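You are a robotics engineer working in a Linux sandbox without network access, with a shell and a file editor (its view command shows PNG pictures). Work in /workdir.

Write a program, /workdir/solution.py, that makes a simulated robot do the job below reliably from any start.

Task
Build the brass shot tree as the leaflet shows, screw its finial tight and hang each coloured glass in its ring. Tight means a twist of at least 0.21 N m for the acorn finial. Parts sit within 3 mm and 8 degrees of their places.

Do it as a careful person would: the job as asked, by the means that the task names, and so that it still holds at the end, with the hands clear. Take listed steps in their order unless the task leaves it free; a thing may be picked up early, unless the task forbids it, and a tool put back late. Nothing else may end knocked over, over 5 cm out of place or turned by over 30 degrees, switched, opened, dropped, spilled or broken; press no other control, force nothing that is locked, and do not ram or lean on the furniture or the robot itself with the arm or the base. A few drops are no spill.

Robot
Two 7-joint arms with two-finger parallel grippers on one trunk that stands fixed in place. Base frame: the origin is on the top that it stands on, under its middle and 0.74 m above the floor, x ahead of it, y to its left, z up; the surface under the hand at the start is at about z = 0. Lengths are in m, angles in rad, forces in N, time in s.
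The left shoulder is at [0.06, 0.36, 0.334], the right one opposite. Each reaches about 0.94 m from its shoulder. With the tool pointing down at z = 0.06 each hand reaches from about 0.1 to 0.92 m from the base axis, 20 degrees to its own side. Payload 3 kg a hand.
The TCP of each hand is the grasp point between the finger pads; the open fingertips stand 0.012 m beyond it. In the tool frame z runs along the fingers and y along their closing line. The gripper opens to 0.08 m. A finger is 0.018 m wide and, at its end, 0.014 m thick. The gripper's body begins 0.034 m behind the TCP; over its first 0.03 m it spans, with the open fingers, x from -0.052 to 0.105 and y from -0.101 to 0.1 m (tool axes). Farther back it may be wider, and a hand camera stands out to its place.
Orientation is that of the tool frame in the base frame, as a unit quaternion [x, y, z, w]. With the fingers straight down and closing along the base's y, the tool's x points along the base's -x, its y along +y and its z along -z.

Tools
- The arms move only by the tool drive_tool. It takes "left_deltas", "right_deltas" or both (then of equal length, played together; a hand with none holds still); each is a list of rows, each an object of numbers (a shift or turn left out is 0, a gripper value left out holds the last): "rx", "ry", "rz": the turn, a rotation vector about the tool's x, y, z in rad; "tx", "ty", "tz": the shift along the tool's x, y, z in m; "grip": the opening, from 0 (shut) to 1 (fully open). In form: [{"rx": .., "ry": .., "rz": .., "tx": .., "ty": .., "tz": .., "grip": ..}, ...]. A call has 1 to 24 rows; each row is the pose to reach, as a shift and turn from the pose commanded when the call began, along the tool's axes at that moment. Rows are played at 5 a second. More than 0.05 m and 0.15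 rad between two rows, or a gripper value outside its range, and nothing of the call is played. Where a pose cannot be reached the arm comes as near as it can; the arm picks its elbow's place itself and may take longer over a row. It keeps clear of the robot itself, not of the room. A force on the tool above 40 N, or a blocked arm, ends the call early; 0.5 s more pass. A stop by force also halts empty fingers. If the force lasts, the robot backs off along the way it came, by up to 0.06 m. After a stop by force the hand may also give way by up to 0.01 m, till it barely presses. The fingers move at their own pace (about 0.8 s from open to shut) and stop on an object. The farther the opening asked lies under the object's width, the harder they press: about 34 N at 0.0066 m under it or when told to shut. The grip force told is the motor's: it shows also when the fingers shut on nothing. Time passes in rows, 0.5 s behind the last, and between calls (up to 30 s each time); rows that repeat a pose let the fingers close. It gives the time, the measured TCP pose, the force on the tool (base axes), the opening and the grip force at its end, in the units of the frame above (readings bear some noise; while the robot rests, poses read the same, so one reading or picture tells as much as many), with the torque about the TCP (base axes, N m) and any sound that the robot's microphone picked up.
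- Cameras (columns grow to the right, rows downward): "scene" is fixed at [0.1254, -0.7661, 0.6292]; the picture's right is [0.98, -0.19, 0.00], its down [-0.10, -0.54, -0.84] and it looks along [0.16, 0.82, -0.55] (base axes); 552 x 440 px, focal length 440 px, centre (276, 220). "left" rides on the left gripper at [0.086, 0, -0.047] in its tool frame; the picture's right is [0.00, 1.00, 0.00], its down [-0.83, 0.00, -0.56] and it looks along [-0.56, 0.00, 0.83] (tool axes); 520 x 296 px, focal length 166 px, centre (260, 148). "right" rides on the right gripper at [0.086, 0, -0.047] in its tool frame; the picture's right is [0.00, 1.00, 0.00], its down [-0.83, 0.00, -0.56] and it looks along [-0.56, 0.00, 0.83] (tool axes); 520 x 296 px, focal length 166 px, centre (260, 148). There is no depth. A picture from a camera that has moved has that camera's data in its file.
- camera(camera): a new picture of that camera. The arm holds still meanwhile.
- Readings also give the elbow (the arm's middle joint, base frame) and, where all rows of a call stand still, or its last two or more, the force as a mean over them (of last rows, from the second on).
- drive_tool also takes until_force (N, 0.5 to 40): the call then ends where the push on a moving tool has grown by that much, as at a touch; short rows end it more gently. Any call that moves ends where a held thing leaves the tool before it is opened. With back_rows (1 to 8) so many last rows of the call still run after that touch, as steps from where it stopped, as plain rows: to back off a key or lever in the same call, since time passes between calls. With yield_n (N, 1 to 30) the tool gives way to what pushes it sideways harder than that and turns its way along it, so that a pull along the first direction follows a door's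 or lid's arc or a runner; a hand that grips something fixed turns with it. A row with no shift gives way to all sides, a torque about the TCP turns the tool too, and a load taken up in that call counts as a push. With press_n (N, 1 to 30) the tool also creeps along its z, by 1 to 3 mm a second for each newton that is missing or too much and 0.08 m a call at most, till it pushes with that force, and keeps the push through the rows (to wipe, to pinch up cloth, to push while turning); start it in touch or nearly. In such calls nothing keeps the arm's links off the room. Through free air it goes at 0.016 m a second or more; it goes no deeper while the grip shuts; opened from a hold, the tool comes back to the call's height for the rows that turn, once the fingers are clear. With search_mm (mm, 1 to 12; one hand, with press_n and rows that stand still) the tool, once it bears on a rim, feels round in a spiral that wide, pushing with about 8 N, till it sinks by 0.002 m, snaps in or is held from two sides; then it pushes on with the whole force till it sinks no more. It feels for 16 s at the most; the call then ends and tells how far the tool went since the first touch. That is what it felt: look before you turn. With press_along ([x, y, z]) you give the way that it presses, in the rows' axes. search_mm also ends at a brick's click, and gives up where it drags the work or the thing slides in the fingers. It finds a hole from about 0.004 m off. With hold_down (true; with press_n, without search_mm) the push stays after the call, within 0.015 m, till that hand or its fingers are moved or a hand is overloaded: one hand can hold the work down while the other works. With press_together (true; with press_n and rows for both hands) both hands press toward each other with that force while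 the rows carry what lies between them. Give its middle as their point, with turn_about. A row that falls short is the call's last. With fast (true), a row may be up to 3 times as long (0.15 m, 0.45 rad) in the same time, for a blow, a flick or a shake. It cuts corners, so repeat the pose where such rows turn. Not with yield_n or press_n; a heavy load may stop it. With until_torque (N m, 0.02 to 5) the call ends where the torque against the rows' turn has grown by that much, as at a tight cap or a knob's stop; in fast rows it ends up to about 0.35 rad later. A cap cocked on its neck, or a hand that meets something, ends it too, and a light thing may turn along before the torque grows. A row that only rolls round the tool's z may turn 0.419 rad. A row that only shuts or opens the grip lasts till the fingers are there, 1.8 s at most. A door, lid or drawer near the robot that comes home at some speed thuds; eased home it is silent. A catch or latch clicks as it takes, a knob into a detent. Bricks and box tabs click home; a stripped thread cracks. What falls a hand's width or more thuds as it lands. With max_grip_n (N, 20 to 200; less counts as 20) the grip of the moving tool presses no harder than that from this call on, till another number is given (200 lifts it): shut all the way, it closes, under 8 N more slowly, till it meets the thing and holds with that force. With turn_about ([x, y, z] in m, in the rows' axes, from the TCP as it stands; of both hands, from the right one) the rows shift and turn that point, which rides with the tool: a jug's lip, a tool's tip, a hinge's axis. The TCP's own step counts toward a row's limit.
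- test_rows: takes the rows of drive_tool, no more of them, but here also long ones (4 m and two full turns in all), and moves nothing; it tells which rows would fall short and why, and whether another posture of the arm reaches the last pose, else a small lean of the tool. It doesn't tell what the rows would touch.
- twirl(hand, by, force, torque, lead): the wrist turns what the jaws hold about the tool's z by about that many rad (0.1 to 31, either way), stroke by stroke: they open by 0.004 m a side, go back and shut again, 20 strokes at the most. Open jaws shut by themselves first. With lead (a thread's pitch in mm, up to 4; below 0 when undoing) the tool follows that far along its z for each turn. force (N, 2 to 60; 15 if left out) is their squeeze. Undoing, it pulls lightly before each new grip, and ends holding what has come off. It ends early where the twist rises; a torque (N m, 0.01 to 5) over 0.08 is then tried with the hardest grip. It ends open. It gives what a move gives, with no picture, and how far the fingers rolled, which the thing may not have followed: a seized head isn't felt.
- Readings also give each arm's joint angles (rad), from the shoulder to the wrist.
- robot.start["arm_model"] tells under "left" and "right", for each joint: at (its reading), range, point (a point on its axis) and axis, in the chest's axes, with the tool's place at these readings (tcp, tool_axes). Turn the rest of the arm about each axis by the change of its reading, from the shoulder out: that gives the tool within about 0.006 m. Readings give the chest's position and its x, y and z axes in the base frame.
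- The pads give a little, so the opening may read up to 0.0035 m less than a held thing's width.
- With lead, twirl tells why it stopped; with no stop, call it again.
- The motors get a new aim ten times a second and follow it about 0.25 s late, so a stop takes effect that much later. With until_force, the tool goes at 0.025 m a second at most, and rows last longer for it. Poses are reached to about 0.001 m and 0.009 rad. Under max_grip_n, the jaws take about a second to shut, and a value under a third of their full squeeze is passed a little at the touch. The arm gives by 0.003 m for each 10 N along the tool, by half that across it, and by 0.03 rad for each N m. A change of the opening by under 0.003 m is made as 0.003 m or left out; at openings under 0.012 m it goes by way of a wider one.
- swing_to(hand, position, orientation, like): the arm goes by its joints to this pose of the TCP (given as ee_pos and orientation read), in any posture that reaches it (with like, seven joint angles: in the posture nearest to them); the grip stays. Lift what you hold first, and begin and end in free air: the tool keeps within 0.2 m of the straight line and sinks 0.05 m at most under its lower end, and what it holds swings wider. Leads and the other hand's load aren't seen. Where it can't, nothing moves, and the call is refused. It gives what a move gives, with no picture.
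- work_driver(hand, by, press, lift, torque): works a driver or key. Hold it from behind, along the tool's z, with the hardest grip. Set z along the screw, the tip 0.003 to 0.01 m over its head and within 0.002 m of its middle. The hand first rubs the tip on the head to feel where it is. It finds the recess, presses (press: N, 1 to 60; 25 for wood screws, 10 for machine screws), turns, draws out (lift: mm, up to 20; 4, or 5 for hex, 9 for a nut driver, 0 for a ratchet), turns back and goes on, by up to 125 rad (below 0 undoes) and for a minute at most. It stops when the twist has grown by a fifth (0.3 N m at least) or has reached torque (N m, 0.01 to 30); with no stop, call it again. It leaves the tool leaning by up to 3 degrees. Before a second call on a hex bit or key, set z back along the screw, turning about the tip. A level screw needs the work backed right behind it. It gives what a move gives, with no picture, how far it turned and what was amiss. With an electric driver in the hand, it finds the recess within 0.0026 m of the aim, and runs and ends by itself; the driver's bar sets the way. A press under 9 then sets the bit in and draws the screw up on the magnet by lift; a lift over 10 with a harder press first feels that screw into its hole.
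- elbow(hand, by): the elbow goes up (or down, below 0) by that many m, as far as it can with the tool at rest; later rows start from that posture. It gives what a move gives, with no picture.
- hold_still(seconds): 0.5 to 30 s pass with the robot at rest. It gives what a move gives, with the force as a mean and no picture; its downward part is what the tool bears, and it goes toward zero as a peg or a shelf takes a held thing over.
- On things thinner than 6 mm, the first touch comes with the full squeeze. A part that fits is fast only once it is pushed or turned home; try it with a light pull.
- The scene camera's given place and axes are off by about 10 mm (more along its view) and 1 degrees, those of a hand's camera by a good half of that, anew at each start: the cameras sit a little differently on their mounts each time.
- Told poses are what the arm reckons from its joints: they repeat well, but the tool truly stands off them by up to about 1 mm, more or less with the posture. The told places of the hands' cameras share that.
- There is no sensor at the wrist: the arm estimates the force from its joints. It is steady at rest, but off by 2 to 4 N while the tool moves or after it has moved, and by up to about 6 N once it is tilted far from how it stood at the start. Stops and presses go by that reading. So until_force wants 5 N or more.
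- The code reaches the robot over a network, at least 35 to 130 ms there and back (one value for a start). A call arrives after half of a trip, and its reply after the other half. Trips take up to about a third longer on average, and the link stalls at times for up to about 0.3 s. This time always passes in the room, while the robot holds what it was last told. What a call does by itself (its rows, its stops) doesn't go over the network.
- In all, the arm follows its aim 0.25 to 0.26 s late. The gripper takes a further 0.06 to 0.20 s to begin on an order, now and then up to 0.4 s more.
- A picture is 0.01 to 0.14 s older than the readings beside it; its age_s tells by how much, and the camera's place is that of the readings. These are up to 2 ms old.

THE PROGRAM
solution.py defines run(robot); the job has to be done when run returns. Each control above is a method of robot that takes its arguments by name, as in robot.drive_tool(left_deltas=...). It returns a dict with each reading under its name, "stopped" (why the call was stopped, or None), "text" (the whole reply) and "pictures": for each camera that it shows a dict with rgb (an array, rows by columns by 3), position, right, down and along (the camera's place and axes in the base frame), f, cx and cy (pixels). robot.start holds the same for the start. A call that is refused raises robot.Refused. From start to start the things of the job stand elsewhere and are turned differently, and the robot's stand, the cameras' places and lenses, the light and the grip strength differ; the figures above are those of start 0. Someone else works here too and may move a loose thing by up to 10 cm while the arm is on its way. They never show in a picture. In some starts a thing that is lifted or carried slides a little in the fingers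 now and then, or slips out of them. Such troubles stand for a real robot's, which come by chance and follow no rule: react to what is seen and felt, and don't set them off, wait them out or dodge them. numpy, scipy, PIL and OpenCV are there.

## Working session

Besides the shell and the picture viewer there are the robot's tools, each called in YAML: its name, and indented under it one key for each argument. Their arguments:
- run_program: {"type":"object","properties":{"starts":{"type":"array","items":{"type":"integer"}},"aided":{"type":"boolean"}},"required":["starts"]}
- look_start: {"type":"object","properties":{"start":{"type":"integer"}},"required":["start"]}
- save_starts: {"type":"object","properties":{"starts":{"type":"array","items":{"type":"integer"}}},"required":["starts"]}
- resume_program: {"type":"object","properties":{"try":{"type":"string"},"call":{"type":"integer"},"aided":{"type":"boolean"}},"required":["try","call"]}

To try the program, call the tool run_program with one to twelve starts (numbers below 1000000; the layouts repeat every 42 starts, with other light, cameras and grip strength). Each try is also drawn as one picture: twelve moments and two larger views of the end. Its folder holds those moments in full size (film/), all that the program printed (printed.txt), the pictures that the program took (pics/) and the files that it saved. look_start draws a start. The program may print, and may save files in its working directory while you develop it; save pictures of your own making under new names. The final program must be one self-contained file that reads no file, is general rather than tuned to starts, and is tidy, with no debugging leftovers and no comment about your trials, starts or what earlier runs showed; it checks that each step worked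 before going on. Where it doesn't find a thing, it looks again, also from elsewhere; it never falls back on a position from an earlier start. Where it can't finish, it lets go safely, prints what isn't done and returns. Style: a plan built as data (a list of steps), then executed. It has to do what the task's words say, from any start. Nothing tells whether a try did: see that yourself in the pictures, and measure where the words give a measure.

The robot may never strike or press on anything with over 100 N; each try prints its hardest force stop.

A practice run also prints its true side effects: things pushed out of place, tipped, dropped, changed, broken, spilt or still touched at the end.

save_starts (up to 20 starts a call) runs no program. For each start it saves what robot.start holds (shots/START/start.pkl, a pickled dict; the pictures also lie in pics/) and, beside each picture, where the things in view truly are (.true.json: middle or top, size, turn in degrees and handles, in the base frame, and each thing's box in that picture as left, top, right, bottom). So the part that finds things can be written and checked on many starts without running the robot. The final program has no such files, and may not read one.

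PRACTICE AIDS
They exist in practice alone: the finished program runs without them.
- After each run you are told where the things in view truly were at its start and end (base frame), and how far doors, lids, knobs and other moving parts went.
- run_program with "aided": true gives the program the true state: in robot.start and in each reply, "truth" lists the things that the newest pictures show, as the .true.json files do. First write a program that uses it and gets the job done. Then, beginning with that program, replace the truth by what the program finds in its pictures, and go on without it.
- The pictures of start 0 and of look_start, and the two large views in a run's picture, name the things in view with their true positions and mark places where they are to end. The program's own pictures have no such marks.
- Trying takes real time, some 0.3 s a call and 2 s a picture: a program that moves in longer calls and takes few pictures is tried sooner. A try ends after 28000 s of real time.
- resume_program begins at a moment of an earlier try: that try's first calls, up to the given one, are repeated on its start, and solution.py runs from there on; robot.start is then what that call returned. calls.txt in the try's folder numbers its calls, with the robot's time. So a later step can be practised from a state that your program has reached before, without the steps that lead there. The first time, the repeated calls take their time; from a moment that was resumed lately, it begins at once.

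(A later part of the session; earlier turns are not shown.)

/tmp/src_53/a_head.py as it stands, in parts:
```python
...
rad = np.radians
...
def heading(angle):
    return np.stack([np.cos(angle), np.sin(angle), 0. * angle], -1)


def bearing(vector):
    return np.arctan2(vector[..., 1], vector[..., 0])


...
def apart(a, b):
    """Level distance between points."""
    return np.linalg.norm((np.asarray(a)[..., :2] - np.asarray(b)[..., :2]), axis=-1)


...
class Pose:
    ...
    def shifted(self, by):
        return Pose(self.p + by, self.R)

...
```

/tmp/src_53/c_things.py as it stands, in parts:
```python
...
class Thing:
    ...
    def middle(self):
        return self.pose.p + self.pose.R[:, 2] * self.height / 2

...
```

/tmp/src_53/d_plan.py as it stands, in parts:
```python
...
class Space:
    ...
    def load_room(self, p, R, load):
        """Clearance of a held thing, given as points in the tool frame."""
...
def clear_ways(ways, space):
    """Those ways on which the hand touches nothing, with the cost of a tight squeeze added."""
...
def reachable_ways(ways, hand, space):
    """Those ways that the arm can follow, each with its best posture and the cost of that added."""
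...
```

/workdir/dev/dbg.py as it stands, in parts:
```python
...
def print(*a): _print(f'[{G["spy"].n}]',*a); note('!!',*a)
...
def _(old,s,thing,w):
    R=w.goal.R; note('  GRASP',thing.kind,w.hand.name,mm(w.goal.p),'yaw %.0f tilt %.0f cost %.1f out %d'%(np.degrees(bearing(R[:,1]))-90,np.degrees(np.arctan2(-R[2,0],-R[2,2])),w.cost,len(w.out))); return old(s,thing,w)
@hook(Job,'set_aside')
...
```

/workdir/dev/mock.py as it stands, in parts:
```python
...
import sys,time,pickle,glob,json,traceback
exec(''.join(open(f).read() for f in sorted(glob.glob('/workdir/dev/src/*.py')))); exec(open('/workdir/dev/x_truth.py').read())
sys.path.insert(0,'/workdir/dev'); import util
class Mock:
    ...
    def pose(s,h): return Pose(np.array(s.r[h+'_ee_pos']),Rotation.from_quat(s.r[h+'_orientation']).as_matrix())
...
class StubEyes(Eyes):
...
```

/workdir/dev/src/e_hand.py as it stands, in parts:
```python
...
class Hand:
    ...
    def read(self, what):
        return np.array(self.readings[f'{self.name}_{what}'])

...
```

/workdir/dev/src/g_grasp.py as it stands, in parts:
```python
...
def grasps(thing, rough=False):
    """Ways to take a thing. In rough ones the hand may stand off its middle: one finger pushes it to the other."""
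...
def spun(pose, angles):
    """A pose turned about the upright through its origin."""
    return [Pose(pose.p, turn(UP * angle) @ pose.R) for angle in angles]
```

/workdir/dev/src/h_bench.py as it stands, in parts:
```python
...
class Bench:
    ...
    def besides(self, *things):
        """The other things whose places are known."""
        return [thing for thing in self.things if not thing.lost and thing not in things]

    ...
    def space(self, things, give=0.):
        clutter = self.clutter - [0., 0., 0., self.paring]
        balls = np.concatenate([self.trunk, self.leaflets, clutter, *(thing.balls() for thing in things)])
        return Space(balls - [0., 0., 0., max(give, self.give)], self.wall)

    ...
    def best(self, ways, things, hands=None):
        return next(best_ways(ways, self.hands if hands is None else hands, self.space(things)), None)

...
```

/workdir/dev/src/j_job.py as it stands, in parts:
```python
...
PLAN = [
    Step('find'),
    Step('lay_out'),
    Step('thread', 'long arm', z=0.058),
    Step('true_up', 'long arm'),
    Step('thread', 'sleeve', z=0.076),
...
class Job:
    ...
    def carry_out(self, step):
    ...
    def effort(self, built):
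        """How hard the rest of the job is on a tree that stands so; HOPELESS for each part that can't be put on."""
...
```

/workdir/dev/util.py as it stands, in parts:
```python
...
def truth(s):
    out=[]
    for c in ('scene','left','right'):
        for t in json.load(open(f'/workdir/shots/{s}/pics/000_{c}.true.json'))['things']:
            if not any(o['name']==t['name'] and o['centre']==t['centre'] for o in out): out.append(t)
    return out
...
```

```bash
cd /workdir/dev; cat src/e_hand.py src/i_eyes.py
```

```text
# --------------------------------------------------------------------- hands

class Hand:
    """One arm: its readings and its moves, in the base frame."""

    def __init__(self, robot, name, readings):
        self.robot, self.name, self.readings = robot, name, readings
        self.chain = Chain(readings['arm_model'][name], np.array(readings['chest position']))
        self.mount = Pose(np.zeros(3))  # how its camera sits off its told place
        self.table_colour = None       # as its camera shows it
        self.thing = None              # what it holds
        self.grip = None               # and the pose of that in the tool frame
        self.first_grip = None         # and that pose as it was taken
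        self.rest = None               # and the thing as it was found
        self.width = 0.                # and the gap at which it is held
        self.caught = False            # and whether it has slipped and just hangs by an edge
        self.bounds = padded(self.chain.shoulder[None], 0.138)    # where the robot won't let it go
        self.trail = []                # the corners by which it has come in under something
        self.snags = []                # poses at which it fell short or met something
        self.refused = []              # ways that the robot could not follow

    def read(self, what):
        return np.array(self.readings[f'{self.name}_{what}'])

    @property
    def pose(self):
        return Pose(self.read('ee_pos'), Rotation.from_quat(self.read('orientation')).as_matrix())

    @property
    def gap(self):
        return float(self.read('finger_gap'))

    def call(self, control, **arguments):
        try:
            reply = getattr(self.robot, control)(**arguments)
        except self.robot.Refused as refusal:
            raise Refusal(f'{control} was refused: {refusal}') from None
        self.readings.update(reply)
        if self.thing:
            self.thing.pose = self.pose @ self.grip
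            if self.gap < 0.45 * self.width or 'left the tool' in (reply.get('stopped') or ''):
                self.slipped()
        return reply

    def hold(self, thing, grip, caught=False):
        self.thing, self.grip, self.first_grip, self.width, self.caught = thing, grip, grip, self.gap, caught

    def close_on(self, thing, gap):
        """Takes hold of a thing between the fingers; if they don't find its width, they open to the gap again."""
        grip = grip_on(thing, self.pose)
        self.jaws(0.)
        width = np.ptp(span(thing, grip))
        if (width - 0.006 if thing.upright else 0.016) < self.gap < width + 0.003:
            self.hold(thing, grip)
        else:
            self.jaws(gap)
        return self.thing is thing

    def slipped(self):
        thing, self.thing = self.thing, None
        self.jaws(0.)
        thing.lost = self.gap < 0.002
        if not thing.lost:
            self.hold(thing, self.grip.shifted(-0.02 * self.pose.R[2]), caught=True)
        raise Trouble(f'the {thing.kind} slipped {"out of" if thing.lost else "in"} the {self.name} hand')

    def rows(self, poses, gap=None):
        rows = []
        for pose in poses:
            delta = self.pose.inverse() @ pose
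            rows.append(dict(zip(('tx', 'ty', 'tz', 'rx', 'ry', 'rz'), map(float, (*delta.p, *rotvec(delta.R))))))
            if gap is not None:
                rows[-1]['grip'] = float(gap / 0.08)
        return {self.name + '_deltas': rows}

    def rehearse(self, way):
        """Asks the robot, at the entry of a way, whether the arm can follow it."""
        poses = [Pose(p, way.goal.R) for p in way.samples(20)[::-1]]
        short = re.search(r'fall short: row (\d+)', self.call('test_rows', **self.rows(poses, way.gap))['text'])
        if short:
            self.snags.append(poses[int(short[1]) - 1])
            raise FellShort(f'the {self.name} arm would fall short')

    def drive(self, *goals, step=0.035, gap=None, rest=0, **options):
        """Goes straight through the goals; tells whether nothing stopped it."""
        poses, height = [self.pose], self.pose.p[2]
        for goal in goals:
            poses += poses[-1].toward(goal, step, 0.12)
        poses = poses[1:] + poses[-1:] * rest
        for start in range(0, len(poses), 24):
            reply = self.call('drive_tool', **self.rows(poses[start:start + 24], gap), **options)
            if 'blocked' in (reply['stopped'] or '') or ('leant on' in reply['text'] and self.pose.p[2] < height):
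                self.snags.append(self.pose)
                raise Trouble(f'the {self.name} arm met something')
            if reply['stopped']:
                return False
            if np.linalg.norm(self.pose.p - poses[start:start + 24][-1].p) > 0.008:
                self.snags.append(self.pose)
                raise FellShort(f'the {self.name} arm fell short')
        return True

    def move(self, *goals, **options):
        if not self.drive(*goals, **options):
            self.snags.append(self.pose)
            raise Trouble(f'the {self.name} hand met something')

    def feel(self, goal, step=0.004):
        """Goes slowly till the goal or a touch that lasts; tells how far short it ended."""
        for force in (6., 7., 8., 8.):
            before = self.pose.p
            if self.drive(goal, step=step, until_force=force):
                break
            if force > 6 and np.linalg.norm(self.pose.p - before) < 0.002:
                break
        return np.linalg.norm(self.pose.p - goal.p)

    def settle(self, goal):
        """Takes out what is left of a move's error."""
        for _ in range(2):
            error = self.pose.inverse() @ goal
            if np.linalg.norm(error.p) > 0.0004 or np.linalg.norm(rotvec(error.R)) > 0.01:
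                self.move(goal)

    def jaws(self, gap):
        self.call('drive_tool', **self.rows([self.pose], gap))

    def twirl(self, by, force, torque, **options):
        """Turns what stands between the open fingers; tells whether the twist rose to the torque."""
        gap = self.gap
        reply = self.call('twirl', hand=self.name, by=by, force=force, torque=torque, **options)
        if self.gap < gap - 0.008:
            self.jaws(gap)
        return 'torque' in (reply['stopped'] or '')

    def release(self):
        self.thing = None
        self.jaws(min(self.gap + 0.018, 0.08))

    def rise(self):
        """Goes up by the way on which it came, as near to the swinging height as it gets."""
        while self.trail:
            self.move(self.trail.pop())
        if self.pose.p[2] < SAFE_Z - 0.01:
            with suppress(FellShort):
                self.move(self.pose.at_height(SAFE_Z))

    def swing(self, pose, posture):
        """Tells whether the arm got there."""
        try:
            reply = self.call('swing_to', hand=self.name, position=pose.p.tolist(), like=posture.tolist(),
                              orientation=Rotation.from_matrix(pose.R).as_quat().tolist())
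        except Refusal:
            return False
        if reply['stopped']:
            raise Trouble(f'the {self.name} arm was stopped in its swing: {reply["stopped"]}')
        return np.linalg.norm(self.pose.p - pose.p) < 0.01

    def travel(self, pose, posture, space):
        """Swings to a pose; where a route is refused, it takes another."""
        for attempt in range(6):
            route = next(islice(routes(self, posture, space), attempt, None), None)
            if route is None:
                break
            poses = [*map(Pose, *self.chain.forward(route)[:2])][:-1] + [pose]
            if all(map(self.swing, poses, route)):
                return
        self.snags.append(pose)
        raise FellShort(f'the {self.name} arm found no way to swing')

    def balls(self):
        """The room that the arm and hand take as they stand."""
        arm = self.chain.bulk(self.read('joint angles'))
        hand = [(0., y, z) for y in np.linspace(-0.08, 0.08, 5) for z in (-0.06, -0.095)]
        hand += [(0.088, 0., -0.065), (-0.025, 0., -0.065), (0., 0., -0.14), (0.04, 0.045, -0.13)]
        fingers = [(0., side * (self.gap / 2 + y), z) for side in (1, -1) for y, z in ((0.007, 0.), (0.013, -0.02))]
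        return np.concatenate([arm, padded(self.pose.carry(np.array(hand)), 0.045),
                               padded(self.pose.carry(np.array(fingers)), 0.017)])


# ------------------------------------------------------------------- the eyes

OUTLOOKS = {  # x, y, and the hand's yaw and tilt in degrees
    'right': [(0.42, -0.44, 0, -25), (0.52, -0.17, 30, -34), (0.38, 0.08, 70, -20), (0.22, -0.1, 130, -15)],
    'left': [(0.42, 0.46, 0, -25), (0.52, 0.2, -30, -34), (0.33, -0.2, -70, -20), (0.22, 0.14, -130, -15)]}
PARTS = (*COLOURS, *COLOURS, 'sleeve', 'sleeve', *REACH, 'finial')
LENS = np.array([0.086, 0., -0.047])
IN_HAND = np.array([0.001, 0.0002, 0.001, 0.005, 0.02, 0.025])
ON_TREE = np.array([0.0015, 0.0015, 0.0015, 0.012, 0.012, 0.05])
LEANING = np.array([0.005, 0.005, 0.005, 0.05, 0.1, 0.1])
AT_STUD = np.array([0.003, 0.003, 0.0007, 0.002, 0.002, 0.])


class Eyes:
    """Keeps what the bench knows in step with what the hands' cameras show."""

    def __init__(self, bench):
        self.bench = bench

    def look(self, hand):
        bench, picture = self.bench, hand.call('camera', camera=hand.name)['pictures'][hand.name]
        return View(hand, picture, np.concatenate([bench.trunk, bench.leaflets, bench.other(hand).balls()]))

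    def look_from(self, ways, hands):
        """A picture from the best of some outlooks, in a list that is empty if none can be reached."""
        bench = self.bench
        way = bench.enter(lambda: bench.best(ways, bench.besides(), [hand for hand in hands if not hand.thing]))
        if not way:
            return []
        if way.hand.gap < 0.07:
            way.hand.jaws(0.08)
        if way.goal.p[2] < SAFE_Z - 0.02:
            way.hand.move(way.goal)
        return [self.look(way.hand)]

    def tour(self, stray=0.):
        """Pictures of the whole table; with stray, from somewhere else than usual."""
        views = []
        for hand in self.bench.hands[::-1]:
            for x, y, yaw, tilt in OUTLOOKS[hand.name]:
                dx, dy, spin = stray * self.bench.dice.uniform(-1, 1, 3) * [0.05, 0.1, 30]
                pose = Pose(np.array([min(x + dx, 0.52), y + dy, SAFE_Z - 0.01]), tool_axes(rad(yaw + spin), rad(tilt)))
                views += self.look_from([Way(pose)], [hand])
        return views

    def look_round(self, point, count=3):
        """Pictures down onto a point from several sides."""
        views, first = [], self.bench.dice.uniform(0, 2 * np.pi)
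        for side in first + np.arange(count) * 2 * np.pi / count:
            ways = [Way(Pose(at_height(point + off * heading(side) - R @ LENS, SAFE_Z - 0.01), R), 100 * (0.13 - off))
                    for R in (tool_axes(yaw, rad(-20)) for yaw in YAWS[::2]) for off in (0.13, 0.06)]
            views += self.look_from(ways, [view.hand for view in views[-1:]]) or self.look_from(ways, self.bench.hands)
        return views

    def look_at_post(self):
        """Close pictures of the post's top: from straight above, for its hexagon, and as a held part meets it."""
        views, foot = [], self.bench.stand.pose.p
        for hand, side in product(self.bench.hands, (-80, 0, 80)):
            ways = []
            for stray in range(-40, 41, 20):
                R = tool_axes(bearing(foot - hand.chain.shoulder) + rad(side + stray), rad(-8 if side else 0))
                p = at_height(foot, 0.283) - R @ LENS if side else at_height(foot, 0.245)
                ways.append(Way(Pose(p, R), abs(stray) / 20))
            views += self.look_from(ways, [hand])
        return views

    def survey(self, stray):
        """Finds the stand, sets the cameras right on it, and finds the parts and what stands about."""
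        bench = self.bench
        bench.things = []
        views = self.tour(stray)
        for hand in bench.hands:
            hand.table_colour = table_colour([view for view in views if view.hand is hand])
        stand = bench.stand = next(iter(find_stands(views)), None)
        if not stand:
            raise Trouble('the stand was not seen')
        calibrate(stand, views, (10, 8, 6, 3, 2), below=0.02)
        calibrate(stand, views, (4, 3, 2, 1.5))
        stand.placed, bench.things, bench.leaflets = True, [stand], find_leaflets(views)
        if len(bench.leaflets):
            bench.wall = np.median(bench.leaflets[bench.leaflets[:, 2] < 0, 0]) + 0.19
        for view in views:
            view.bodies = np.concatenate([view.bodies, bench.leaflets])
        close = self.look_at_post()
        views += close
        calibrate(stand, views, (6, 4, 3, 2), below=0.06)
        stand.pose = standing(stand.pose.p, hexagon_yaw(stand, close))
        calibrate(stand, views, (5, 4, 3, 2, 2, 1.5, 1.5))
        if support(stand, close, [])[0] < 0.55:
            raise Trouble('the stand was not seen clearly')
        for kind in dict.fromkeys(PARTS):
            found = candidates(kind, views, bench.besides(), FIELD, REST_TILTS['finial'][1] * (kind == 'finial'))
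            found = [thing for score, thing in found if score > 0.45]
            for _ in range(PARTS.count(kind)):
                found = [thing for thing in found if not any(map(thing.overlaps, bench.besides()))]
                bench.things.append(found[0] if found else Thing(kind, standing(stand.pose.p), lost=True))
        for thing in bench.things:
            if thing.lost and not self.pick_out(thing, views, FIELD, 0.5):
                self.search(thing)
        bench.clutter, bench.spots = find_clutter(views, bench.things, np.concatenate([bench.trunk, bench.leaflets]))

    def fit_on_tree(self, arm, views):
        """An arm where the pictures show it; it may have turned on the post, or be seen from very near."""
        others = self.bench.besides(arm)
        fits = [fit(best_of(arm, views, rad(np.arange(-12, 12.1, 0.5)), 0., 1.), views, others, ON_TREE),
                fit(arm, views, others, ON_TREE, reaches=(16, 12, 10, 7, 5, 3, 2, 1.5))]
        return max(fits, key=lambda guess: support(guess, views, others)[0])

    def confirm(self, thing, views, spread=ON_TABLE, least=0.4):
        """Whether a thing is about where it is thought to be; if so, its pose is set right."""
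        others, threaded = self.bench.besides(thing), thing.placed and thing.kind in REACH
        if threaded:
            guess = self.fit_on_tree(thing, views)
        else:
            guess = fit(thing, views, others, spread, reaches=(5, 3, 2, 1.5, 1.5))
        if (likeness(guess, views, others) or 0.) < least:
            return False
        thing.pose, thing.lost = standing(guess.pose.p, guess.yaw, thing.pose.p[2]) if threaded else guess.pose, False
        return True

    def check_neighbours(self, view, point):
        """Marks as lost the loose things near a point whose places show no trace of them."""
        for thing in self.bench.besides(view.hand.thing):
            if thing.loose and 0.01 < apart(thing.middle, point) < 0.2:
                others = self.bench.besides(thing)
                if in_sight(thing, view, others) > 0.8:
                    thing.lost = (likeness(fit(thing, [view], others), [view], others) or 1.) < 0.2

    def pick_out(self, thing, views, corners, least):
        """Looks for a lost thing, standing or fallen, in a stretch of table."""
        corners = np.clip(corners, *FIELD)
        others = self.bench.besides(thing)
        found = [entry for tilt in REST_TILTS[thing.shape]
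                 for entry in candidates(thing.kind, views, others, corners, tilt)[:3]]
        if thing.kind in REACH:    # one of its rings may lie on something
            leaning = [fit(guess, views, others, LEANING, reaches=(8, 6, 4, 3, 2, 1.5, 1.5)) for _, guess in found]
            found += [((likeness(guess, views, others) or 0.) - 0.08, guess) for guess in leaning]
        clutter = self.bench.clutter
        found = [(score - 0.15 * (apart(clutter, guess.middle) < 0.008).any(), guess) for score, guess in found]
        score, best = max(found, key=lambda entry: entry[0], default=(0., None))
        if score > least:
            thing.pose, thing.lost = best.pose, False
        return not thing.lost

    def search(self, thing):
        """Looks for a lost thing round where it was, then all over the table."""
        stand = self.bench.stand
        if thing is stand:
            return self.find_tree()
        views = self.look_round(thing.middle)
        if thing.placed and support(stand, views, self.bench.besides(stand))[0] < 0.25:
            self.find_tree()
            views = self.look_round(thing.middle)
        if thing.placed and self.confirm(thing, views, ON_TREE):
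            return
        thing.placed = False
        if self.pick_out(thing, views, [thing.middle[:2] - 0.2, thing.middle[:2] + 0.2], 0.55):
            return
        for least in (0.52, 0.46):
            views += self.tour(1.)
            if self.pick_out(thing, views, FIELD, least):
                return
        raise Trouble(f'the {thing.kind} was not found')

    def find_tree(self):
        """Finds the stand anew, with all that is on it."""
        bench, stand = self.bench, self.bench.stand
        parts = [thing for thing in bench.things if thing.placed and thing is not stand]
        views = self.look_round(stand.pose.p, 4)
        guesses = [stand] + find_stands(views, [stand.pose.p[:2] - 0.2, stand.pose.p[:2] + 0.2])
        guesses = [fit(guess, views, [], reaches=(6, 4, 3, 2, 1.5)) for guess in guesses]
        found = max(guesses, key=lambda guess: support(guess, views, [])[0])
        if support(found, views, [])[0] < 0.35:
            raise Trouble('the stand was not found')
        shift = Pose(found.pose.p - stand.pose.p)
        for arm in [thing for thing in parts if thing.kind == 'long arm']:
            guess = best_of(replace(arm, pose=shift @ arm.pose), views, rad(np.arange(-90, 90, 1.)), 0., 1.)
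            shift = guess.pose @ arm.pose.inverse()
        for thing in [stand] + parts:
            thing.pose = shift @ thing.pose
        for arm in [thing for thing in parts if thing.kind in REACH]:
            arm.pose = standing(found.pose.p, arm.yaw, arm.pose.p[2])
            self.confirm(arm, views)
        stand.lost = False
        if not parts:
            corner = hexagon_yaw(stand, self.look_at_post())
            stand.pose = standing(stand.pose.p, stand.yaw + wrap(corner - stand.yaw, rad(60)))

    def check_grip(self, view):
        """Measures how the held thing sits in the fingers; tells whether the picture showed that."""
        hand, thing, tool = view.hand, view.hand.thing, view.tool
        others = self.bench.besides(thing)
        starts = [replace(thing, pose=tool @ hand.first_grip)]
        starts += [best_slide(thing, view, rad(np.arange(-most, most + 1, step))) for most, step in ((8, 4), (90, 6))]
        fits = [fit(start, [view], others, IN_HAND, tool, (4, 3, 2, 1.5, 1.5), 0.0005) for start in starts]
        scores = [support(guess, [view], others)[0] - doubt for guess, doubt in zip(fits, (0., 0.07, 0.15))]
        best = np.argmax(scores)
        if scores[best] < 0.3:
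            return False
        thing.pose = fits[best].pose
        if best and thing.kind not in REACH:      # one picture tells little of how far off a small thing is
            ray = unit(tool.p - view.camera.p)
            thing.pose = thing.pose.shifted(0.6 * ray * (ray @ (tool.p - (thing.pose @ hand.first_grip.inverse()).p)))
        hand.grip = tool.inverse() @ thing.pose
        return True

    def sight(self, step, view):
        """A step's place as one picture shows it, so that the errors of arm and camera drop out."""
        bench = self.bench
        base = next(thing for thing in bench.things if thing.kind == step.on)
        others = bench.besides(base)
        if support(base, [view], others)[1] < 25:
            return step.place([base])
        if base is bench.stand:
            guess = fit(base, [view], others, AT_STUD, Pose(at_height(base.pose.p, STUD_TOP)), (4, 3, 2, 1.5, 1.5))
        else:
            guess = self.fit_on_tree(base, [view])
        if support(guess, [view], others)[0] < 0.35:
            bench.stand.lost = True
            raise Trouble(f'the {base.kind} is not where it was')
        if base is bench.stand:
            return standing(guess.pose.carry(HEX_TOP * UP), base.yaw + rad(step.degrees), step.z)
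        if in_sight(guess, view, others) > 0.5:
            base.pose = standing(guess.pose.p, guess.yaw, base.pose.p[2])
        return step.place([guess])
```

```bash
cd /workdir/dev; cat x_truth.py | head -30; cat > /tmp/m1.py <<'EOF'
import sys; sys.argv=['x']
src=open('/workdir/dev/mock.py').read().split("if __name__")[0]; exec(src)
m=Mock(39); job=m.job=Job(m); e=job.eyes=StubEyes(job.bench); e.T=util.truth(39); e.dir=0.3
for t in e.T:
    if t['name']=='tree stand': print(t['centre']); t['centre']=[0.23,0.198,0.108]
job.carry_out(PLAN[0]); job.carry_out(PLAN[1])
b=job.bench
for t in b.things: print(t.kind,t.middle.round(3))
g=min([t for t in b.things if t.kind=='blue glass'],key=lambda t:apart(t.middle,b.stand.pose.p))
ways=grasps(g,True); print(len(ways))
for give in (0,2):
    b.setbacks=give
    sp=b.space(b.besides(g))
    cl=clear_ways(ways,sp); print('clear',len(cl))
    for h in b.hands:
        r=reachable_ways(cl,h,sp); print(h.name,len(r),[(round(w.cost),np.degrees(w.note).round(),round(np.degrees(bearing(w.goal.R[:,1])))) for w in sorted(r,key=cost_of)[:6]])
    sp=b.space([t for t in b.besides(g) if not t.loose])
    cl=clear_ways(ways,sp); print('clear (no loose)',len(cl))
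    for h in b.hands:
        r=reachable_ways(cl,h,sp); print(h.name,len(r),[(round(w.cost),np.degrees(w.note).round(),round(np.degrees(bearing(w.goal.R[:,1])))) for w in sorted(r,key=cost_of)[:6]])
EOF
time python /tmp/m1.py
```

```text
import pickle, time
NAMES={'tree stand':'stand','long tree arm':'long arm','medium tree arm':'medium arm','short tree arm':'short arm','spacer sleeve':'sleeve','acorn finial':'finial',
 'green shooter glass':'green glass','orange shooter glass':'orange glass','blue shooter glass':'blue glass'}
def from_truth(t,direction=0.):
    th=Thing(NAMES[t['name']],Pose(np.zeros(3)))
    if t['tilt']>45: P=resting(th,UP,REST_TILTS[th.shape][1]); th.pose=standing(t['centre'],direction)@P
    else: th.pose=standing(t['centre'],rad(t['yaw']),t['centre'][2]-t['size'][2]/2)
    return th
LOG=[]
class Spy:
    """logs every call"""
    def __init__(s,robot,start=None):
        s.r=robot; s.Refused=robot.Refused; s.start=dict(start or {}); s.start.update(robot.start); s.state=dict(s.start); s.n=0; s.tag=''; s.quiet=False
    def __getattr__(s,name):
        def f(**k):
            rep=getattr(s.r,name)(**k); s.n+=1; s.state.update(rep)
            if name=='camera':
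                LOG.append((s.tag,k['camera'],{a:b for a,b in s.state.items() if a not in('text',)})); s.state['pictures']=None
                if not s.quiet: print(f'    [{s.n}] pic {len(LOG)-1} {k["camera"]} {s.tag}')
            else:
                h=k.get('hand') or ('left' if 'left_deltas' in k else 'right')
                ex=[l for l in rep['text'].split('\n') if not l.startswith(('left_','right_','chest','clock','left joints','right joints'))]
                if name!='test_rows':
                    if not s.quiet or ex: print(f'    [{s.n}] {name[:5]} {h} {rep[h+"_ee_pos"]} F{rep[h+"_contact_force"]} g{rep[h+"_finger_gap"]} t{rep["clock"]}',*[e[:230] for e in ex])
                elif 'short' in rep['text']: print(f'    [{s.n}] test',rep['text'][:200])
            return rep
        return f
def dump(): pickle.dump(LOG,open('log.pkl','wb'))
def tr(spy,name): return [(t['centre'],t['yaw'],t['tilt']) for t in spy.state['truth'] if name in t['name']]
[0.303, 0.22, 0.108]
stand [0.23  0.198 0.108]
long arm [0.4   0.349 0.009]
sleeve [0.159 0.497 0.023]
green glass [0.48  0.021 0.029]
green glass [0.39  0.094 0.029]
medium arm [0.362 0.437 0.009]
sleeve [0.168 0.082 0.023]
orange glass [0.079 0.148 0.029]
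orange glass [0.253 0.056 0.029]
short arm [0.373 0.588 0.009]
blue glass [0.137 0.236 0.029]
blue glass [ 0.284 -0.082  0.029]
finial [0.484 0.236 0.013]
3024
clear 13
left 0 []
right 0 []
clear (no loose) 18
left 0 []
right 0 []
clear 23
left 0 []
right 0 []
clear (no loose) 31
left 0 []
right 0 []
real	0m18.622s
user	0m18.421s
sys	0m0.308s
```

```bash
cd /workdir/dev; cp -r src /tmp/src_060; cat > /tmp/m2.py <<'EOF'
import sys; A=sys.argv[1:]; sys.argv=['x']
src=open('/workdir/dev/mock.py').read().split("if __name__")[0].replace('/workdir/dev/src/','/tmp/src_060/'); exec(src)
for n in eval(A[0]):
    m=Mock(n); job=m.job=Job(m); e=job.eyes=StubEyes(job.bench); e.T=util.truth(n); e.dir=0.3
    job.carry_out(PLAN[0]); job.carry_out(PLAN[1]); b=job.bench; st=b.stand; P0=st.pose; rng=np.random.default_rng(n)
    print(n,'base',P0.p.round(2),'yaw %.0f'%np.degrees(st.yaw),'effort %.0f'%job.effort([st]),flush=True)
    k=0
    for _ in range(60):
        sh=rng.uniform(0.05,0.1)*heading(rng.uniform(0,6.28)); st.pose=P0.shifted(sh)
        if b.space(b.besides(st)).load_room(st.pose.p[None],st.pose.R[None],st.skin)[0]<0.004: continue
        ef=[job.effort([replace(st,pose=p)]) for p in spun(st.pose,rad([0,60,120]))]
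        stuck=[t.kind for t in b.things if t.loose and apart(t.middle,st.pose.p)<0.2 and not b.best(grasps(t,True),[st])]
        print(n,'  shift',sh[:2].round(3),'to',st.pose.p[:2].round(2),np.round(ef),stuck,flush=True); k+=1
        if k==3: break
EOF
(OMP_NUM_THREADS=1 nohup python /tmp/m2.py "range(0,42)" > /tmp/m2.out 2>&1 &) ; cat src/f3_fit.py | sed -n 1,140p
```

```text
# -------------------------------------------------------------------- fitting

ON_TABLE = np.array([0.01, 0.01, 0., 0., 0., 0.15])      # spreads: shifts along three axes, turns about them
MOUNT = np.array([0.005, 0.005, 0.01, 0.012, 0.012, 0.012])
POSTURE = np.array([5e-4, 5e-4, 5e-4, 7e-4, 7e-4, 7e-4])


def nudge(x):
    return Pose(x[:3], turn(x[3:]))


def evidence(view, thing, others, reach):
    """A thing's edge points, what a shift of each does in pixels, how far off each lies, and its weight."""
    points, pixels, normals = view.edges(thing, others)
    offsets, clarity = view.nearest_edges(pixels, normals, reach)
    points, camera = thing.pose.carry(points), view.camera
    scale = view.f / camera.local(points)[:, 2:]
    pulls = scale * np.column_stack([normals, -((pixels - view.centre) * normals).sum(1) / view.f]) @ camera.R.T
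    return points, pulls, offsets, 3 * clarity * (clarity > 0.3) * np.minimum(1, 0.0012 * scale[:, 0])


def leverage(frame, points, pulls):
    return np.hstack([pulls @ frame.R, np.cross(points - frame.p, pulls) @ frame.R])


def best_step(J, offsets, weights, x, reach):
    """A least-squares step, in units of the spreads, that gives little weight to stray edges."""
    step = np.zeros(len(x))
    for scale in reach * np.array([1., 0.5, 0.35, 0.35]):
        weighted = J.T * weights / (1 + ((offsets - J @ step) / scale) ** 2)
        step = np.linalg.solve(weighted @ J + np.eye(len(x)), weighted @ offsets - x)
    return step


def fit(thing, views, others, spread=ON_TABLE, frame=None, reaches=(3, 2, 1.5, 1.5), swelling=0.):
    """The thing where its edges lie best on the pictures'.

    It moves along a frame's axes; with swelling, its outline may look so much too wide or narrow."""
    frame = frame or Pose(thing.pose.p)
    rest, x = frame.inverse() @ thing.pose, np.zeros(6)
    for reach in reaches:
        points, pulls, offsets, weights = map(np.concatenate, zip(*(evidence(v, thing, others, reach) for v in views)))
        outward = np.sign((pulls * (points - thing.middle)).sum(1)) * np.linalg.norm(pulls, axis=1)
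        J = np.column_stack([leverage(frame, points, pulls) * spread, outward * swelling])
        x += best_step(J, offsets, weights, np.r_[x, 0.], reach)[:6]
        thing = replace(thing, pose=frame @ nudge(x * spread) @ rest)
    return thing


def support(thing, views, others):
    """The share of a thing's edges in sight that the pictures show, and the number of these."""
    found = [view.nearest_edges(*view.edges(thing, others)[1:], 1.5) for view in views]
    offsets, clarity = map(np.concatenate, zip(*found))
    return (np.minimum(clarity / 0.5, 1) / (1 + (offsets / 1.1) ** 4)).sum() / (len(offsets) + 3), len(offsets)


def calibrate(stand, views, reaches, below=np.inf):
    """Fits the stand's place, the cameras' mounts and each picture's own small error together."""
    hands = list(dict.fromkeys(view.hand for view in views))
    for reach in reaches:
        x = np.concatenate([np.zeros(6), *(np.r_[h.mount.p, rotvec(h.mount.R)] / MOUNT for h in hands),
                            *(view.error for view in views)])
        rows = []
        for k, view in enumerate(views):
            points, pulls, offsets, weights = evidence(view, stand, [], reach)
            J = np.zeros((len(points), len(x) // 6, 6))
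            J[:, 0] = leverage(stand.pose, points, pulls) * ON_TABLE
            J[:, 1 + hands.index(view.hand)] = -leverage(view.camera, points, pulls) * MOUNT
            J[:, 1 + len(hands) + k] = -leverage(view.camera, points, pulls) * POSTURE
            rows.append((J.reshape(-1, len(x)), offsets, weights * (points[:, 2] < below)))
        x = (x + best_step(*map(np.concatenate, zip(*rows)), x, reach)).reshape(-1, 6)
        stand.pose = stand.pose @ nudge(x[0] * ON_TABLE)
        for hand, mount in zip(hands, x[1:]):
            hand.mount = nudge(mount * MOUNT)
        for view, error in zip(views, x[1 + len(hands):]):
            view.settle(error)


def table_colour(views):
    points = np.stack(np.meshgrid(np.arange(0.15, 0.5, 0.01), np.arange(-0.3, 0.45, 0.01), [0.]), -1).reshape(-1, 3)
    samples = (view.lookup(view.rgb, view.project(points)) for view in views)
    return np.median(np.concatenate([colour[seen] for colour, seen in samples]), 0)
```

run_program:
  starts: [145,156,167,178]

```text
start 145: the program ran to its end; ended at 1243 s after 614 calls; force stops 0; side effects: none; picture: runs/061_start145/film.png
truly, at the start (base frame, m): tree stand middle [0.284, -0.021, 0.108], turned -92.0 degrees; long tree arm middle [0.325, 0.13, 0.009], turned 0.0 degrees; spacer sleeve middle [0.405, 0.032, 0.023], turned -28.0 degrees; green shooter glass middle [0.357, -0.231, 0.029], turned -50.0 degrees; green shooter glass middle [0.413, -0.091, 0.029], turned 100.0 degrees; medium tree arm middle [0.393, 0.248, 0.009], turned 177.0 degrees; spacer sleeve middle [0.17, -0.054, 0.023], turned 140.0 degrees; orange shooter glass middle [0.393, -0.339, 0.029], turned 137.0 degrees; orange shooter glass middle [0.443, -0.174, 0.029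], turned -110.0 degrees; short tree arm middle [0.325, 0.351, 0.009], turned 12.0 degrees; blue shooter glass middle [0.139, 0.049, 0.029], turned -160.0 degrees; blue shooter glass middle [0.236, -0.17, 0.029], turned 142.0 degrees; acorn finial middle [0.125, -0.173, 0.012], turned 45.0 degrees; shot tree leaflet middle [0.621, -0.125, 0.133], turned -89.0 degrees; red dasher bottle middle [0.415, -0.425, 0.05], turned -90.0 degrees; mist pump middle [0.31, -0.435, 0.057], turned -90.0 degrees
truly, at the end (base frame, m): tree stand middle [0.284, -0.021, 0.108], turned -93.0 degrees; long tree arm middle [0.284, -0.021, 0.067], turned 28.0 degrees; spacer sleeve middle [0.284, -0.021, 0.099], turned -52.0 degrees; green shooter glass middle [0.173, -0.08, 0.056], turned 67.0 degrees; green shooter glass middle [0.397, 0.038, 0.056], turned 156.0 degrees; medium tree arm middle [0.284, -0.021, 0.131], turned 85.0 degrees; spacer sleeve middle [0.284, -0.021, 0.163], turned -37.0 degrees; orange shooter glass middle [0.277, -0.118, 0.12], turned -33.0 degrees; orange shooter glass middle [0.293, 0.077, 0.12], turned -25.0 degrees; short tree arm middle [0.285, -0.021, 0.195], turned -32.0 degrees; blue shooter glass middle [0.227, 0.016, 0.184], turned -42.0 degrees; blue shooter glass middle [0.342, -0.058, 0.184], turned -41.0 degrees; acorn finial middle [0.284, -0.021, 0.225], turned 17.0 degrees; absinthe glass middle [0.37, 0.645, 0.053], turned -90.0 degrees; copper stirring spoon middle [0.187, -0.777, 0.021], turned -90.0 degrees; bar board middle [0.33, -0.78, 0.022], turned -90.0 degrees
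thread the sleeve: the sleeve slipped out of the left hand
thread the medium arm: the medium arm slipped out of the right hand
The tree is built, its finial is tight and the six glasses hang in their rings.

start 156: the program ran to its end; ended at 989 s after 509 calls; force stops 0; side effects: none; picture: runs/061_start156/film.png
truly, at the start (base frame, m): tree stand middle [0.329, 0.052, 0.108], turned 86.0 degrees; long tree arm middle [0.277, 0.18, 0.009], turned -1.0 degrees; spacer sleeve middle [0.458, 0.032, 0.023], turned 105.0 degrees; green shooter glass middle [0.433, -0.283, 0.029], turned -164.0 degrees; green shooter glass middle [0.228, -0.154, 0.029], turned -17.0 degrees; medium tree arm middle [0.277, 0.266, 0.009], turned 6.0 degrees; spacer sleeve middle [0.46, -0.108, 0.023], turned 29.0 degrees; orange shooter glass middle [0.113, -0.036, 0.029], turned -127.0 degrees; orange shooter glass middle [0.337, -0.236, 0.029], turned -120.0 degrees; short tree arm middle [0.407, 0.399, 0.009], turned 38.0 degrees; blue shooter glass middle [0.352, -0.113, 0.029], turned -97.0 degrees; blue shooter glass middle [0.484, 0.15, 0.029], turned -81.0 degrees; acorn finial middle [0.128, 0.061, 0.012], turned -77.0 degrees; shot tree leaflet middle [0.669, -0.135, 0.133], turned -89.0 degrees; red dasher bottle middle [0.465, -0.375, 0.05], turned -90.0 degrees; small rye bottle middle [0.49, -0.465, 0.07], turned -90.0 degrees
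truly, at the end (base frame, m): tree stand middle [0.329, 0.052, 0.108], turned 86.0 degrees; long tree arm middle [0.329, 0.052, 0.067], turned -37.0 degrees; green shooter glass middle [0.431, -0.024, 0.056], turned 54.0 degrees; green shooter glass middle [0.229, 0.128, 0.056], turned 82.0 degrees; medium tree arm middle [0.329, 0.052, 0.131], turned -157.0 degrees; spacer sleeve middle [0.329, 0.051, 0.163], turned -8.0 degrees; orange shooter glass middle [0.24, 0.013, 0.12], turned 138.0 degrees; orange shooter glass middle [0.419, 0.09, 0.12], turned -172.0 degrees; short tree arm middle [0.329, 0.052, 0.195], turned -96.0 degrees; blue shooter glass middle [0.323, -0.016, 0.184], turned -104.0 degrees; blue shooter glass middle [0.338, 0.12, 0.184], turned -1.0 degrees; acorn finial middle [0.329, 0.052, 0.225], turned -5.0 degrees; copper stirring spoon middle [0.237, -0.727, 0.021], turned -90.0 degrees; absinthe glass middle [0.42, 0.695, 0.053], turned -90.0 degrees; spoon holder middle [0.237, -0.72, 0.013], turned -90.0 degrees; slotted spoon middle [0.212, 0.627, 0.016], turned -90.0 degrees
hang the orange glass: the orange glass is not where it was
The tree is built, its finial is tight and the six glasses hang in their rings.

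start 167: the program ran to its end; ended at 936 s after 482 calls; force stops 0; side effects: none; picture: runs/061_start167/film.png
truly, at the start (base frame, m): tree stand middle [0.425, 0.013, 0.108], turned 166.0 degrees; long tree arm middle [0.414, 0.167, 0.009], turned 0.0 degrees; spacer sleeve middle [0.336, -0.129, 0.023], turned -66.0 degrees; green shooter glass middle [0.406, -0.149, 0.029], turned 94.0 degrees; green shooter glass middle [0.371, -0.247, 0.029], turned -78.0 degrees; medium tree arm middle [0.35, 0.277, 0.009], turned 22.0 degrees; spacer sleeve middle [0.245, -0.147, 0.023], turned 176.0 degrees; orange shooter glass middle [0.457, -0.307, 0.029], turned 99.0 degrees; orange shooter glass middle [0.286, 0.01, 0.029], turned 60.0 degrees; short tree arm middle [0.369, 0.41, 0.009], turned 163.0 degrees; blue shooter glass middle [0.159, 0.041, 0.029], turned -179.0 degrees; blue shooter glass middle [0.481, -0.157, 0.029], turned 167.0 degrees; acorn finial middle [0.129, 0.148, 0.012], turned 116.0 degrees; shot tree leaflet middle [0.657, -0.122, 0.133], turned -90.0 degrees; absinthe glass middle [0.42, 0.595, 0.053], turned -90.0 degrees; red dasher bottle middle [0.465, -0.375, 0.05], turned -90.0 degrees
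truly, at the end (base frame, m): tree stand middle [0.425, 0.013, 0.108], turned 165.0 degrees; long tree arm middle [0.425, 0.013, 0.067], turned -134.0 degrees; spacer sleeve middle [0.425, 0.013, 0.099], turned -77.0 degrees; green shooter glass middle [0.513, 0.105, 0.056], turned -68.0 degrees; green shooter glass middle [0.338, -0.079, 0.056], turned 44.0 degrees; medium tree arm middle [0.425, 0.013, 0.131], turned 107.0 degrees; spacer sleeve middle [0.425, 0.013, 0.163], turned -152.0 degrees; orange shooter glass middle [0.453, -0.08, 0.12], turned -64.0 degrees; orange shooter glass middle [0.397, 0.106, 0.12], turned 15.0 degrees; short tree arm middle [0.425, 0.014, 0.195], turned 166.0 degrees; blue shooter glass middle [0.491, -0.003, 0.184], turned 136.0 degrees; blue shooter glass middle [0.359, 0.03, 0.184], turned 93.0 degrees; acorn finial middle [0.425, 0.013, 0.225], turned -136.0 degrees; copper stirring spoon middle [0.237, -0.727, 0.021], turned -90.0 degrees; spoon holder middle [0.237, -0.72, 0.013], turned -90.0 degrees; bar board middle [0.38, -0.73, 0.022], turned -90.0 degrees
The tree is built, its finial is tight and the six glasses hang in their rings.

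start 178: the program ran to its end; ended at 909 s after 484 calls; force stops 0; side effects: none; picture: runs/061_start178/film.png
truly, at the start (base frame, m): tree stand middle [0.354, -0.015, 0.108], turned -73.0 degrees; long tree arm middle [0.275, 0.13, 0.009], turned 0.0 degrees; spacer sleeve middle [0.307, -0.162, 0.023], turned 41.0 degrees; green shooter glass middle [0.103, -0.084, 0.029], turned 15.0 degrees; medium tree arm middle [0.305, 0.2, 0.009], turned 1.0 degrees; spacer sleeve middle [0.336, -0.332, 0.023], turned -108.0 degrees; orange shooter glass middle [0.412, -0.327, 0.029], turned 92.0 degrees; orange shooter glass middle [0.014, -0.177, 0.029], turned 30.0 degrees; short tree arm middle [0.239, 0.323, 0.009], turned 141.0 degrees; blue shooter glass middle [0.21, -0.241, 0.029], turned -165.0 degrees; blue shooter glass middle [0.337, -0.228, 0.029], turned -91.0 degrees; acorn finial middle [0.279, -0.337, 0.012], turned -102.0 degrees; shot tree leaflet middle [0.563, -0.142, 0.133], turned -89.0 degrees; red dasher bottle middle [0.365, -0.425, 0.05], turned -90.0 degrees; small rye bottle middle [0.39, -0.515, 0.07], turned -90.0 degrees; mist pump middle [0.26, -0.435, 0.057], turned -90.0 degrees
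truly, at the end (base frame, m): tree stand middle [0.354, -0.015, 0.108], turned -73.0 degrees; long tree arm middle [0.354, -0.015, 0.067], turned 108.0 degrees; spacer sleeve middle [0.354, -0.015, 0.099], turned 69.0 degrees; green shooter glass middle [0.314, 0.107, 0.056], turned 108.0 degrees; green shooter glass middle [0.392, -0.134, 0.056], turned -42.0 degrees; medium tree arm middle [0.354, -0.015, 0.131], turned -11.0 degrees; spacer sleeve middle [0.354, -0.015, 0.163], turned -121.0 degrees; orange shooter glass middle [0.259, 0.005, 0.12], turned -143.0 degrees; orange shooter glass middle [0.449, -0.033, 0.12], turned -41.0 degrees; short tree arm middle [0.354, -0.015, 0.195], turned 48.0 degrees; blue shooter glass middle [0.4, 0.036, 0.184], turned -177.0 degrees; blue shooter glass middle [0.309, -0.066, 0.184], turned -115.0 degrees; acorn finial middle [0.354, -0.015, 0.225], turned 120.0 degrees; bar board middle [0.28, -0.78, 0.022], turned -90.0 degrees; copper stirring spoon middle [0.137, -0.777, 0.021], turned -90.0 degrees; pewter saucer middle [0.21, 0.645, 0.007], turned -90.0 degrees
The tree is built, its finial is tight and the six glasses hang in their rings.
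```

```bash
cat /tmp/m2.out
```

```text
0 base [0.28 0.04 0.  ] yaw 32 effort 55
0   shift [0.052 0.005] to [0.34 0.05] [ 74. 105. 104.] []
0   shift [-0.09  -0.024] to [0.19 0.02] [1553.   67.  582.] []
0   shift [-0.044 -0.043] to [0.24 0.  ] [95. 89. 91.] []
1 base [0.39 0.04 0.  ] yaw -135 effort 41
1   shift [ 0.072 -0.023] to [0.46 0.02] [  39.   99. 2532.] []
1   shift [ 0.054 -0.018] to [0.45 0.02] [  69.   99. 1040.] []
1   shift [-0.058  0.03 ] to [0.33 0.07] [46. 47. 76.] []
2 base [0.33 0.04 0.  ] yaw -94 effort 50
2   shift [0.076 0.05 ] to [0.4  0.09] [69. 74. 72.] []
2   shift [0.056 0.02 ] to [0.38 0.06] [101. 104.  72.] []
2   shift [-0.067 -0.005] to [0.26 0.04] [121.  55. 149.] []
3 base [ 0.28 -0.    0.  ] yaw -24 effort 115
3   shift [-0.078 -0.044] to [ 0.2  -0.05] [1643.  163.  158.] []
3   shift [-0.061 -0.037] to [ 0.22 -0.04] [1639.  154.  152.] []
3   shift [ 0.084 -0.024] to [ 0.36 -0.03] [ 75.  74. 133.] []
4 base [0.34 0.04 0.  ] yaw -30 effort 74
4   shift [-0.015  0.09 ] to [0.33 0.13] [76. 46. 79.] ['long arm']
4   shift [-0.089  0.042] to [0.26 0.08] [60. 59. 90.] []
4   shift [ 0.023 -0.061] to [ 0.37 -0.02] [ 74. 104. 103.] []
5 base [0.32 0.07 0.  ] yaw 149 effort 84
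5   shift [-0.039  0.035] to [0.28 0.11] [605. 116. 120.] []
5   shift [0.068 0.02 ] to [0.39 0.09] [ 74.  73. 103.] []
5   shift [ 0.052 -0.   ] to [0.37 0.07] [74. 75. 76.] []
6 base [0.34 0.24 0.  ] yaw 30 effort 78
6   shift [ 0.031 -0.043] to [0.38 0.2 ] [106. 110. 115.] []
6   shift [ 0.05  -0.007] to [0.39 0.23] [105. 110. 567.] []
6   shift [-0.059  0.001] to [0.29 0.24] [138. 617. 589.] ['sleeve']
7 base [ 0.29 -0.03  0.  ] yaw -32 effort 55
7   shift [ 0.065 -0.049] to [ 0.35 -0.08] [104. 104. 139.] []
7   shift [ 0.045 -0.047] to [ 0.33 -0.07] [104. 105. 110.] []
7   shift [ 0.022 -0.045] to [ 0.31 -0.07] [115. 116. 175.] []
8 base [0.33 0.03 0.  ] yaw 33 effort 44
8   shift [ 0.016 -0.064] to [ 0.34 -0.03] [104.  76. 105.] []
8   shift [-0.053 -0.034] to [ 0.27 -0.  ] [117. 120. 115.] []
8   shift [0.021 0.046] to [0.35 0.08] [44. 75. 74.] []
9 base [0.26 0.   0.  ] yaw -61 effort 86
9   shift [-0.047  0.02 ] to [0.22 0.02] [  98. 1549.   96.] []
9   shift [0.068 0.03 ] to [0.33 0.03] [76. 47. 79.] []
9   shift [-0.081 -0.029] to [ 0.18 -0.03] [1125. 2581.  100.] []
10 base [ 0.35 -0.02  0.  ] yaw -73 effort 46
10   shift [-0.002 -0.057] to [ 0.35 -0.07] [  76. 2567.   75.] []
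10   shift [-0.051 -0.039] to [ 0.3  -0.05] [148.  84.  83.] []
10   shift [-0.041 -0.056] to [ 0.31 -0.07] [116.  83.  83.] []
11 base [0.36 0.04 0.  ] yaw -124 effort 44
11   shift [-0.056  0.   ] to [0.31 0.04] [116. 113.  83.] []
11   shift [-0.068 -0.005] to [0.3  0.03] [117. 113.  83.] []
11   shift [-0.083 -0.006] to [0.28 0.03] [118. 113.  85.] []
12 base [0.26 0.01 0.  ] yaw 62 effort 58
12   shift [ 0.059 -0.021] to [ 0.32 -0.01] [109. 109. 107.] []
12   shift [0.026 0.054] to [0.29 0.07] [58. 56. 83.] []
12   shift [0.008 0.067] to [0.27 0.08] [60. 61. 87.] []
13 base [0.36 0.06 0.  ] yaw -32 effort 74
13   shift [ 0.051 -0.018] to [0.41 0.04] [72. 72. 99.] []
13   shift [-0.05   0.021] to [0.31 0.08] [54. 85. 55.] []
13   shift [-0.042 -0.03 ] to [0.32 0.03] [114.  85. 118.] []
14 base [ 0.36 -0.    0.  ] yaw -127 effort 48
14   shift [-0.059  0.07 ] to [0.3  0.07] [53. 54. 83.] []
14   shift [-0.078 -0.024] to [ 0.28 -0.03] [ 86. 118.  56.] []
14   shift [-0.066 -0.032] to [ 0.29 -0.03] [84. 86. 56.] []
15 base [0.31 0.02 0.  ] yaw 30 effort 84
15   shift [ 0.034 -0.078] to [ 0.35 -0.06] [134. 108. 104.] []
15   shift [0.065 0.019] to [0.38 0.03] [ 74.  73. 104.] []
15   shift [0.048 0.062] to [0.36 0.08] [ 44.  46. 104.] []
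16 base [0.37 0.06 0.  ] yaw -150 effort 74
16   shift [-0.071  0.033] to [0.3 0.1] [ 85. 115.  87.] []
16   shift [-0.032  0.045] to [0.34 0.11] [45. 47. 76.] []
16   shift [ 0.017 -0.049] to [0.39 0.02] [132. 131. 104.] []
17 base [ 0.32 -0.06  0.  ] yaw 32 effort 75
17   shift [0.049 0.078] to [0.37 0.02] [44. 43. 74.] []
17   shift [-0.053  0.057] to [ 0.27 -0.  ] [ 88. 121. 145.] []
17   shift [-0.046  0.04 ] to [ 0.28 -0.02] [ 88.  87. 145.] []
18 base [0.31 0.05 0.  ] yaw 42 effort 52
18   shift [-0.014 -0.068] to [ 0.3  -0.02] [55. 60. 85.] []
18   shift [-0.091 -0.038] to [0.22 0.01] [ 66.  69. 549.] []
18   shift [-0.073 -0.038] to [0.24 0.01] [59. 63. 64.] []
```

```bash
cd /workdir/runs; ls | wc -l; grep -H -i -E "stand is not|stand was not|tree is not|arm is not where" */printed.txt | awk -F'/printed.txt:' '{print $1": "$2}' | cut -c1-140 | awk '!s[$0]++' | head -50; ls 061_start145
```

```text
113
031_start0: [163] thread the short arm: the short arm is not where it was
032_start0: [306] set_on the finial: the stand is not where it was
034_start17: [47] find the parts: the stand was not seen clearly
035_start1: [202] set_on the finial: the short arm is not where it was
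035_start1: [222] set_on the finial: the short arm is not where it was
035_start10: [192] thread the short arm: the short arm is not where it was
035_start13: [157] thread the long arm: the long arm is not where it was
035_start38: [365] hang the green glass: the long arm is not where it was
035_start38: [385] hang the green glass: the long arm is not where it was
035_start38: [405] hang the green glass: the long arm is not where it was
035_start38: [425] hang the green glass: the long arm is not where it was
035_start38: [445] hang the green glass: the long arm is not where it was
035_start38: [465] hang the green glass: the long arm is not where it was
035_start5: [112] thread the long arm: the long arm is not where it was
035_start5: [125] thread the long arm: the long arm is not where it was
035_start5: [138] thread the long arm: the long arm is not where it was
035_start5: [172] thread the long arm: the long arm is not where it was
035_start5: [186] thread the long arm: the long arm is not where it was
035_start5: [199] thread the long arm: the long arm is not where it was
035_start5: [234] thread the long arm: the long arm is not where it was
038_start1: [179] thread the short arm: the short arm is not where it was
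040_start1: [130] thread the medium arm: the medium arm is not where it was
040_start20: [76] thread the long arm: the long arm is not where it was
041_start10: [54] find the parts: the stand was not seen clearly
041_start13: [54] find the parts: the stand was not seen clearly
041_start13: [195] thread the medium arm: the medium arm is not where it was
041_start13: [211] thread the medium arm: the medium arm is not where it was
041_start13: [227] thread the medium arm: the medium arm is not where it was
041_start13: [241] thread the medium arm: the medium arm is not where it was
041_start13: [254] thread the medium arm: the medium arm is not where it was
041_start13: [269] thread the medium arm: the medium arm is not where it was
041_start13: [286] thread the medium arm: the medium arm is not where it was
049_start29: [344] thread the sleeve: the stand is not where it was
049_start29: [362] thread the sleeve: the stand is not where it was
049_start29: [379] thread the sleeve: the stand is not where it was
050_start44: [54] find the parts: the stand was not seen clearly
051_start63: [144] thread the medium arm: the medium arm is not where it was
051_start66: [491] hang the orange glass: the medium arm is not where it was
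051_start66: [512] hang the orange glass: the medium arm is not where it was
051_start66: [544] hang the orange glass: the medium arm is not where it was
051_start66: [564] hang the orange glass: the medium arm is not where it was
051_start66: [584] hang the orange glass: the medium arm is not where it was
051_start66: [604] hang the orange glass: the medium arm is not where it was
054_start74: [53] find the parts: the stand was not seen clearly
054_start75: [220] thread the short arm: the short arm is not where it was
054_start83: [65] thread the long arm: the long arm is not where it was
060_start123: find the parts: the stand was not seen clearly
calls.txt
film
film.png
pics
printed.txt
solution.py
```

```bash
cd /workdir/runs; grep -H -E "is not where it was" */printed.txt | sed -E 's/\[[0-9]+\] //' | awk -F'/printed.txt:' '{split($1,a,"_"); print a[2]": "$2}' | awk '!s[$0]++' | sort -V | cut -c1-110 | head -70
```

```text
start0: set_on the finial: the stand is not where it was
start0: thread the short arm: the short arm is not where it was
start1: set_on the finial: the short arm is not where it was
start1: thread the medium arm: the medium arm is not where it was
start1: thread the short arm: the short arm is not where it was
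start3: hang the blue glass: the blue glass is not where it was
start5: hang the blue glass: the blue glass is not where it was
start5: thread the long arm: the long arm is not where it was
start6: thread the long arm: the blue glass is not where it was
start10: thread the short arm: the short arm is not where it was
start13: thread the long arm: the long arm is not where it was
start13: thread the medium arm: the medium arm is not where it was
start20: thread the long arm: the long arm is not where it was
start23: thread the sleeve: the blue glass is not where it was
start29: thread the sleeve: the stand is not where it was
start38: hang the green glass: the green glass is not where it was
start38: hang the green glass: the long arm is not where it was
start39: thread the long arm: the blue glass is not where it was
start39: thread the sleeve: the orange glass is not where it was
start50: hang the green glass: the green glass is not where it was
start54: hang the green glass: the green glass is not where it was
start59: hang the blue glass: the blue glass is not where it was
start61: thread the long arm: the blue glass is not where it was
start63: thread the medium arm: the medium arm is not where it was
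start66: hang the orange glass: the medium arm is not where it was
start69: thread the sleeve: the sleeve is not where it was
start75: thread the short arm: the short arm is not where it was
start83: thread the long arm: the long arm is not where it was
start112: thread the long arm: the green glass is not where it was
start156: hang the orange glass: the orange glass is not where it was
```

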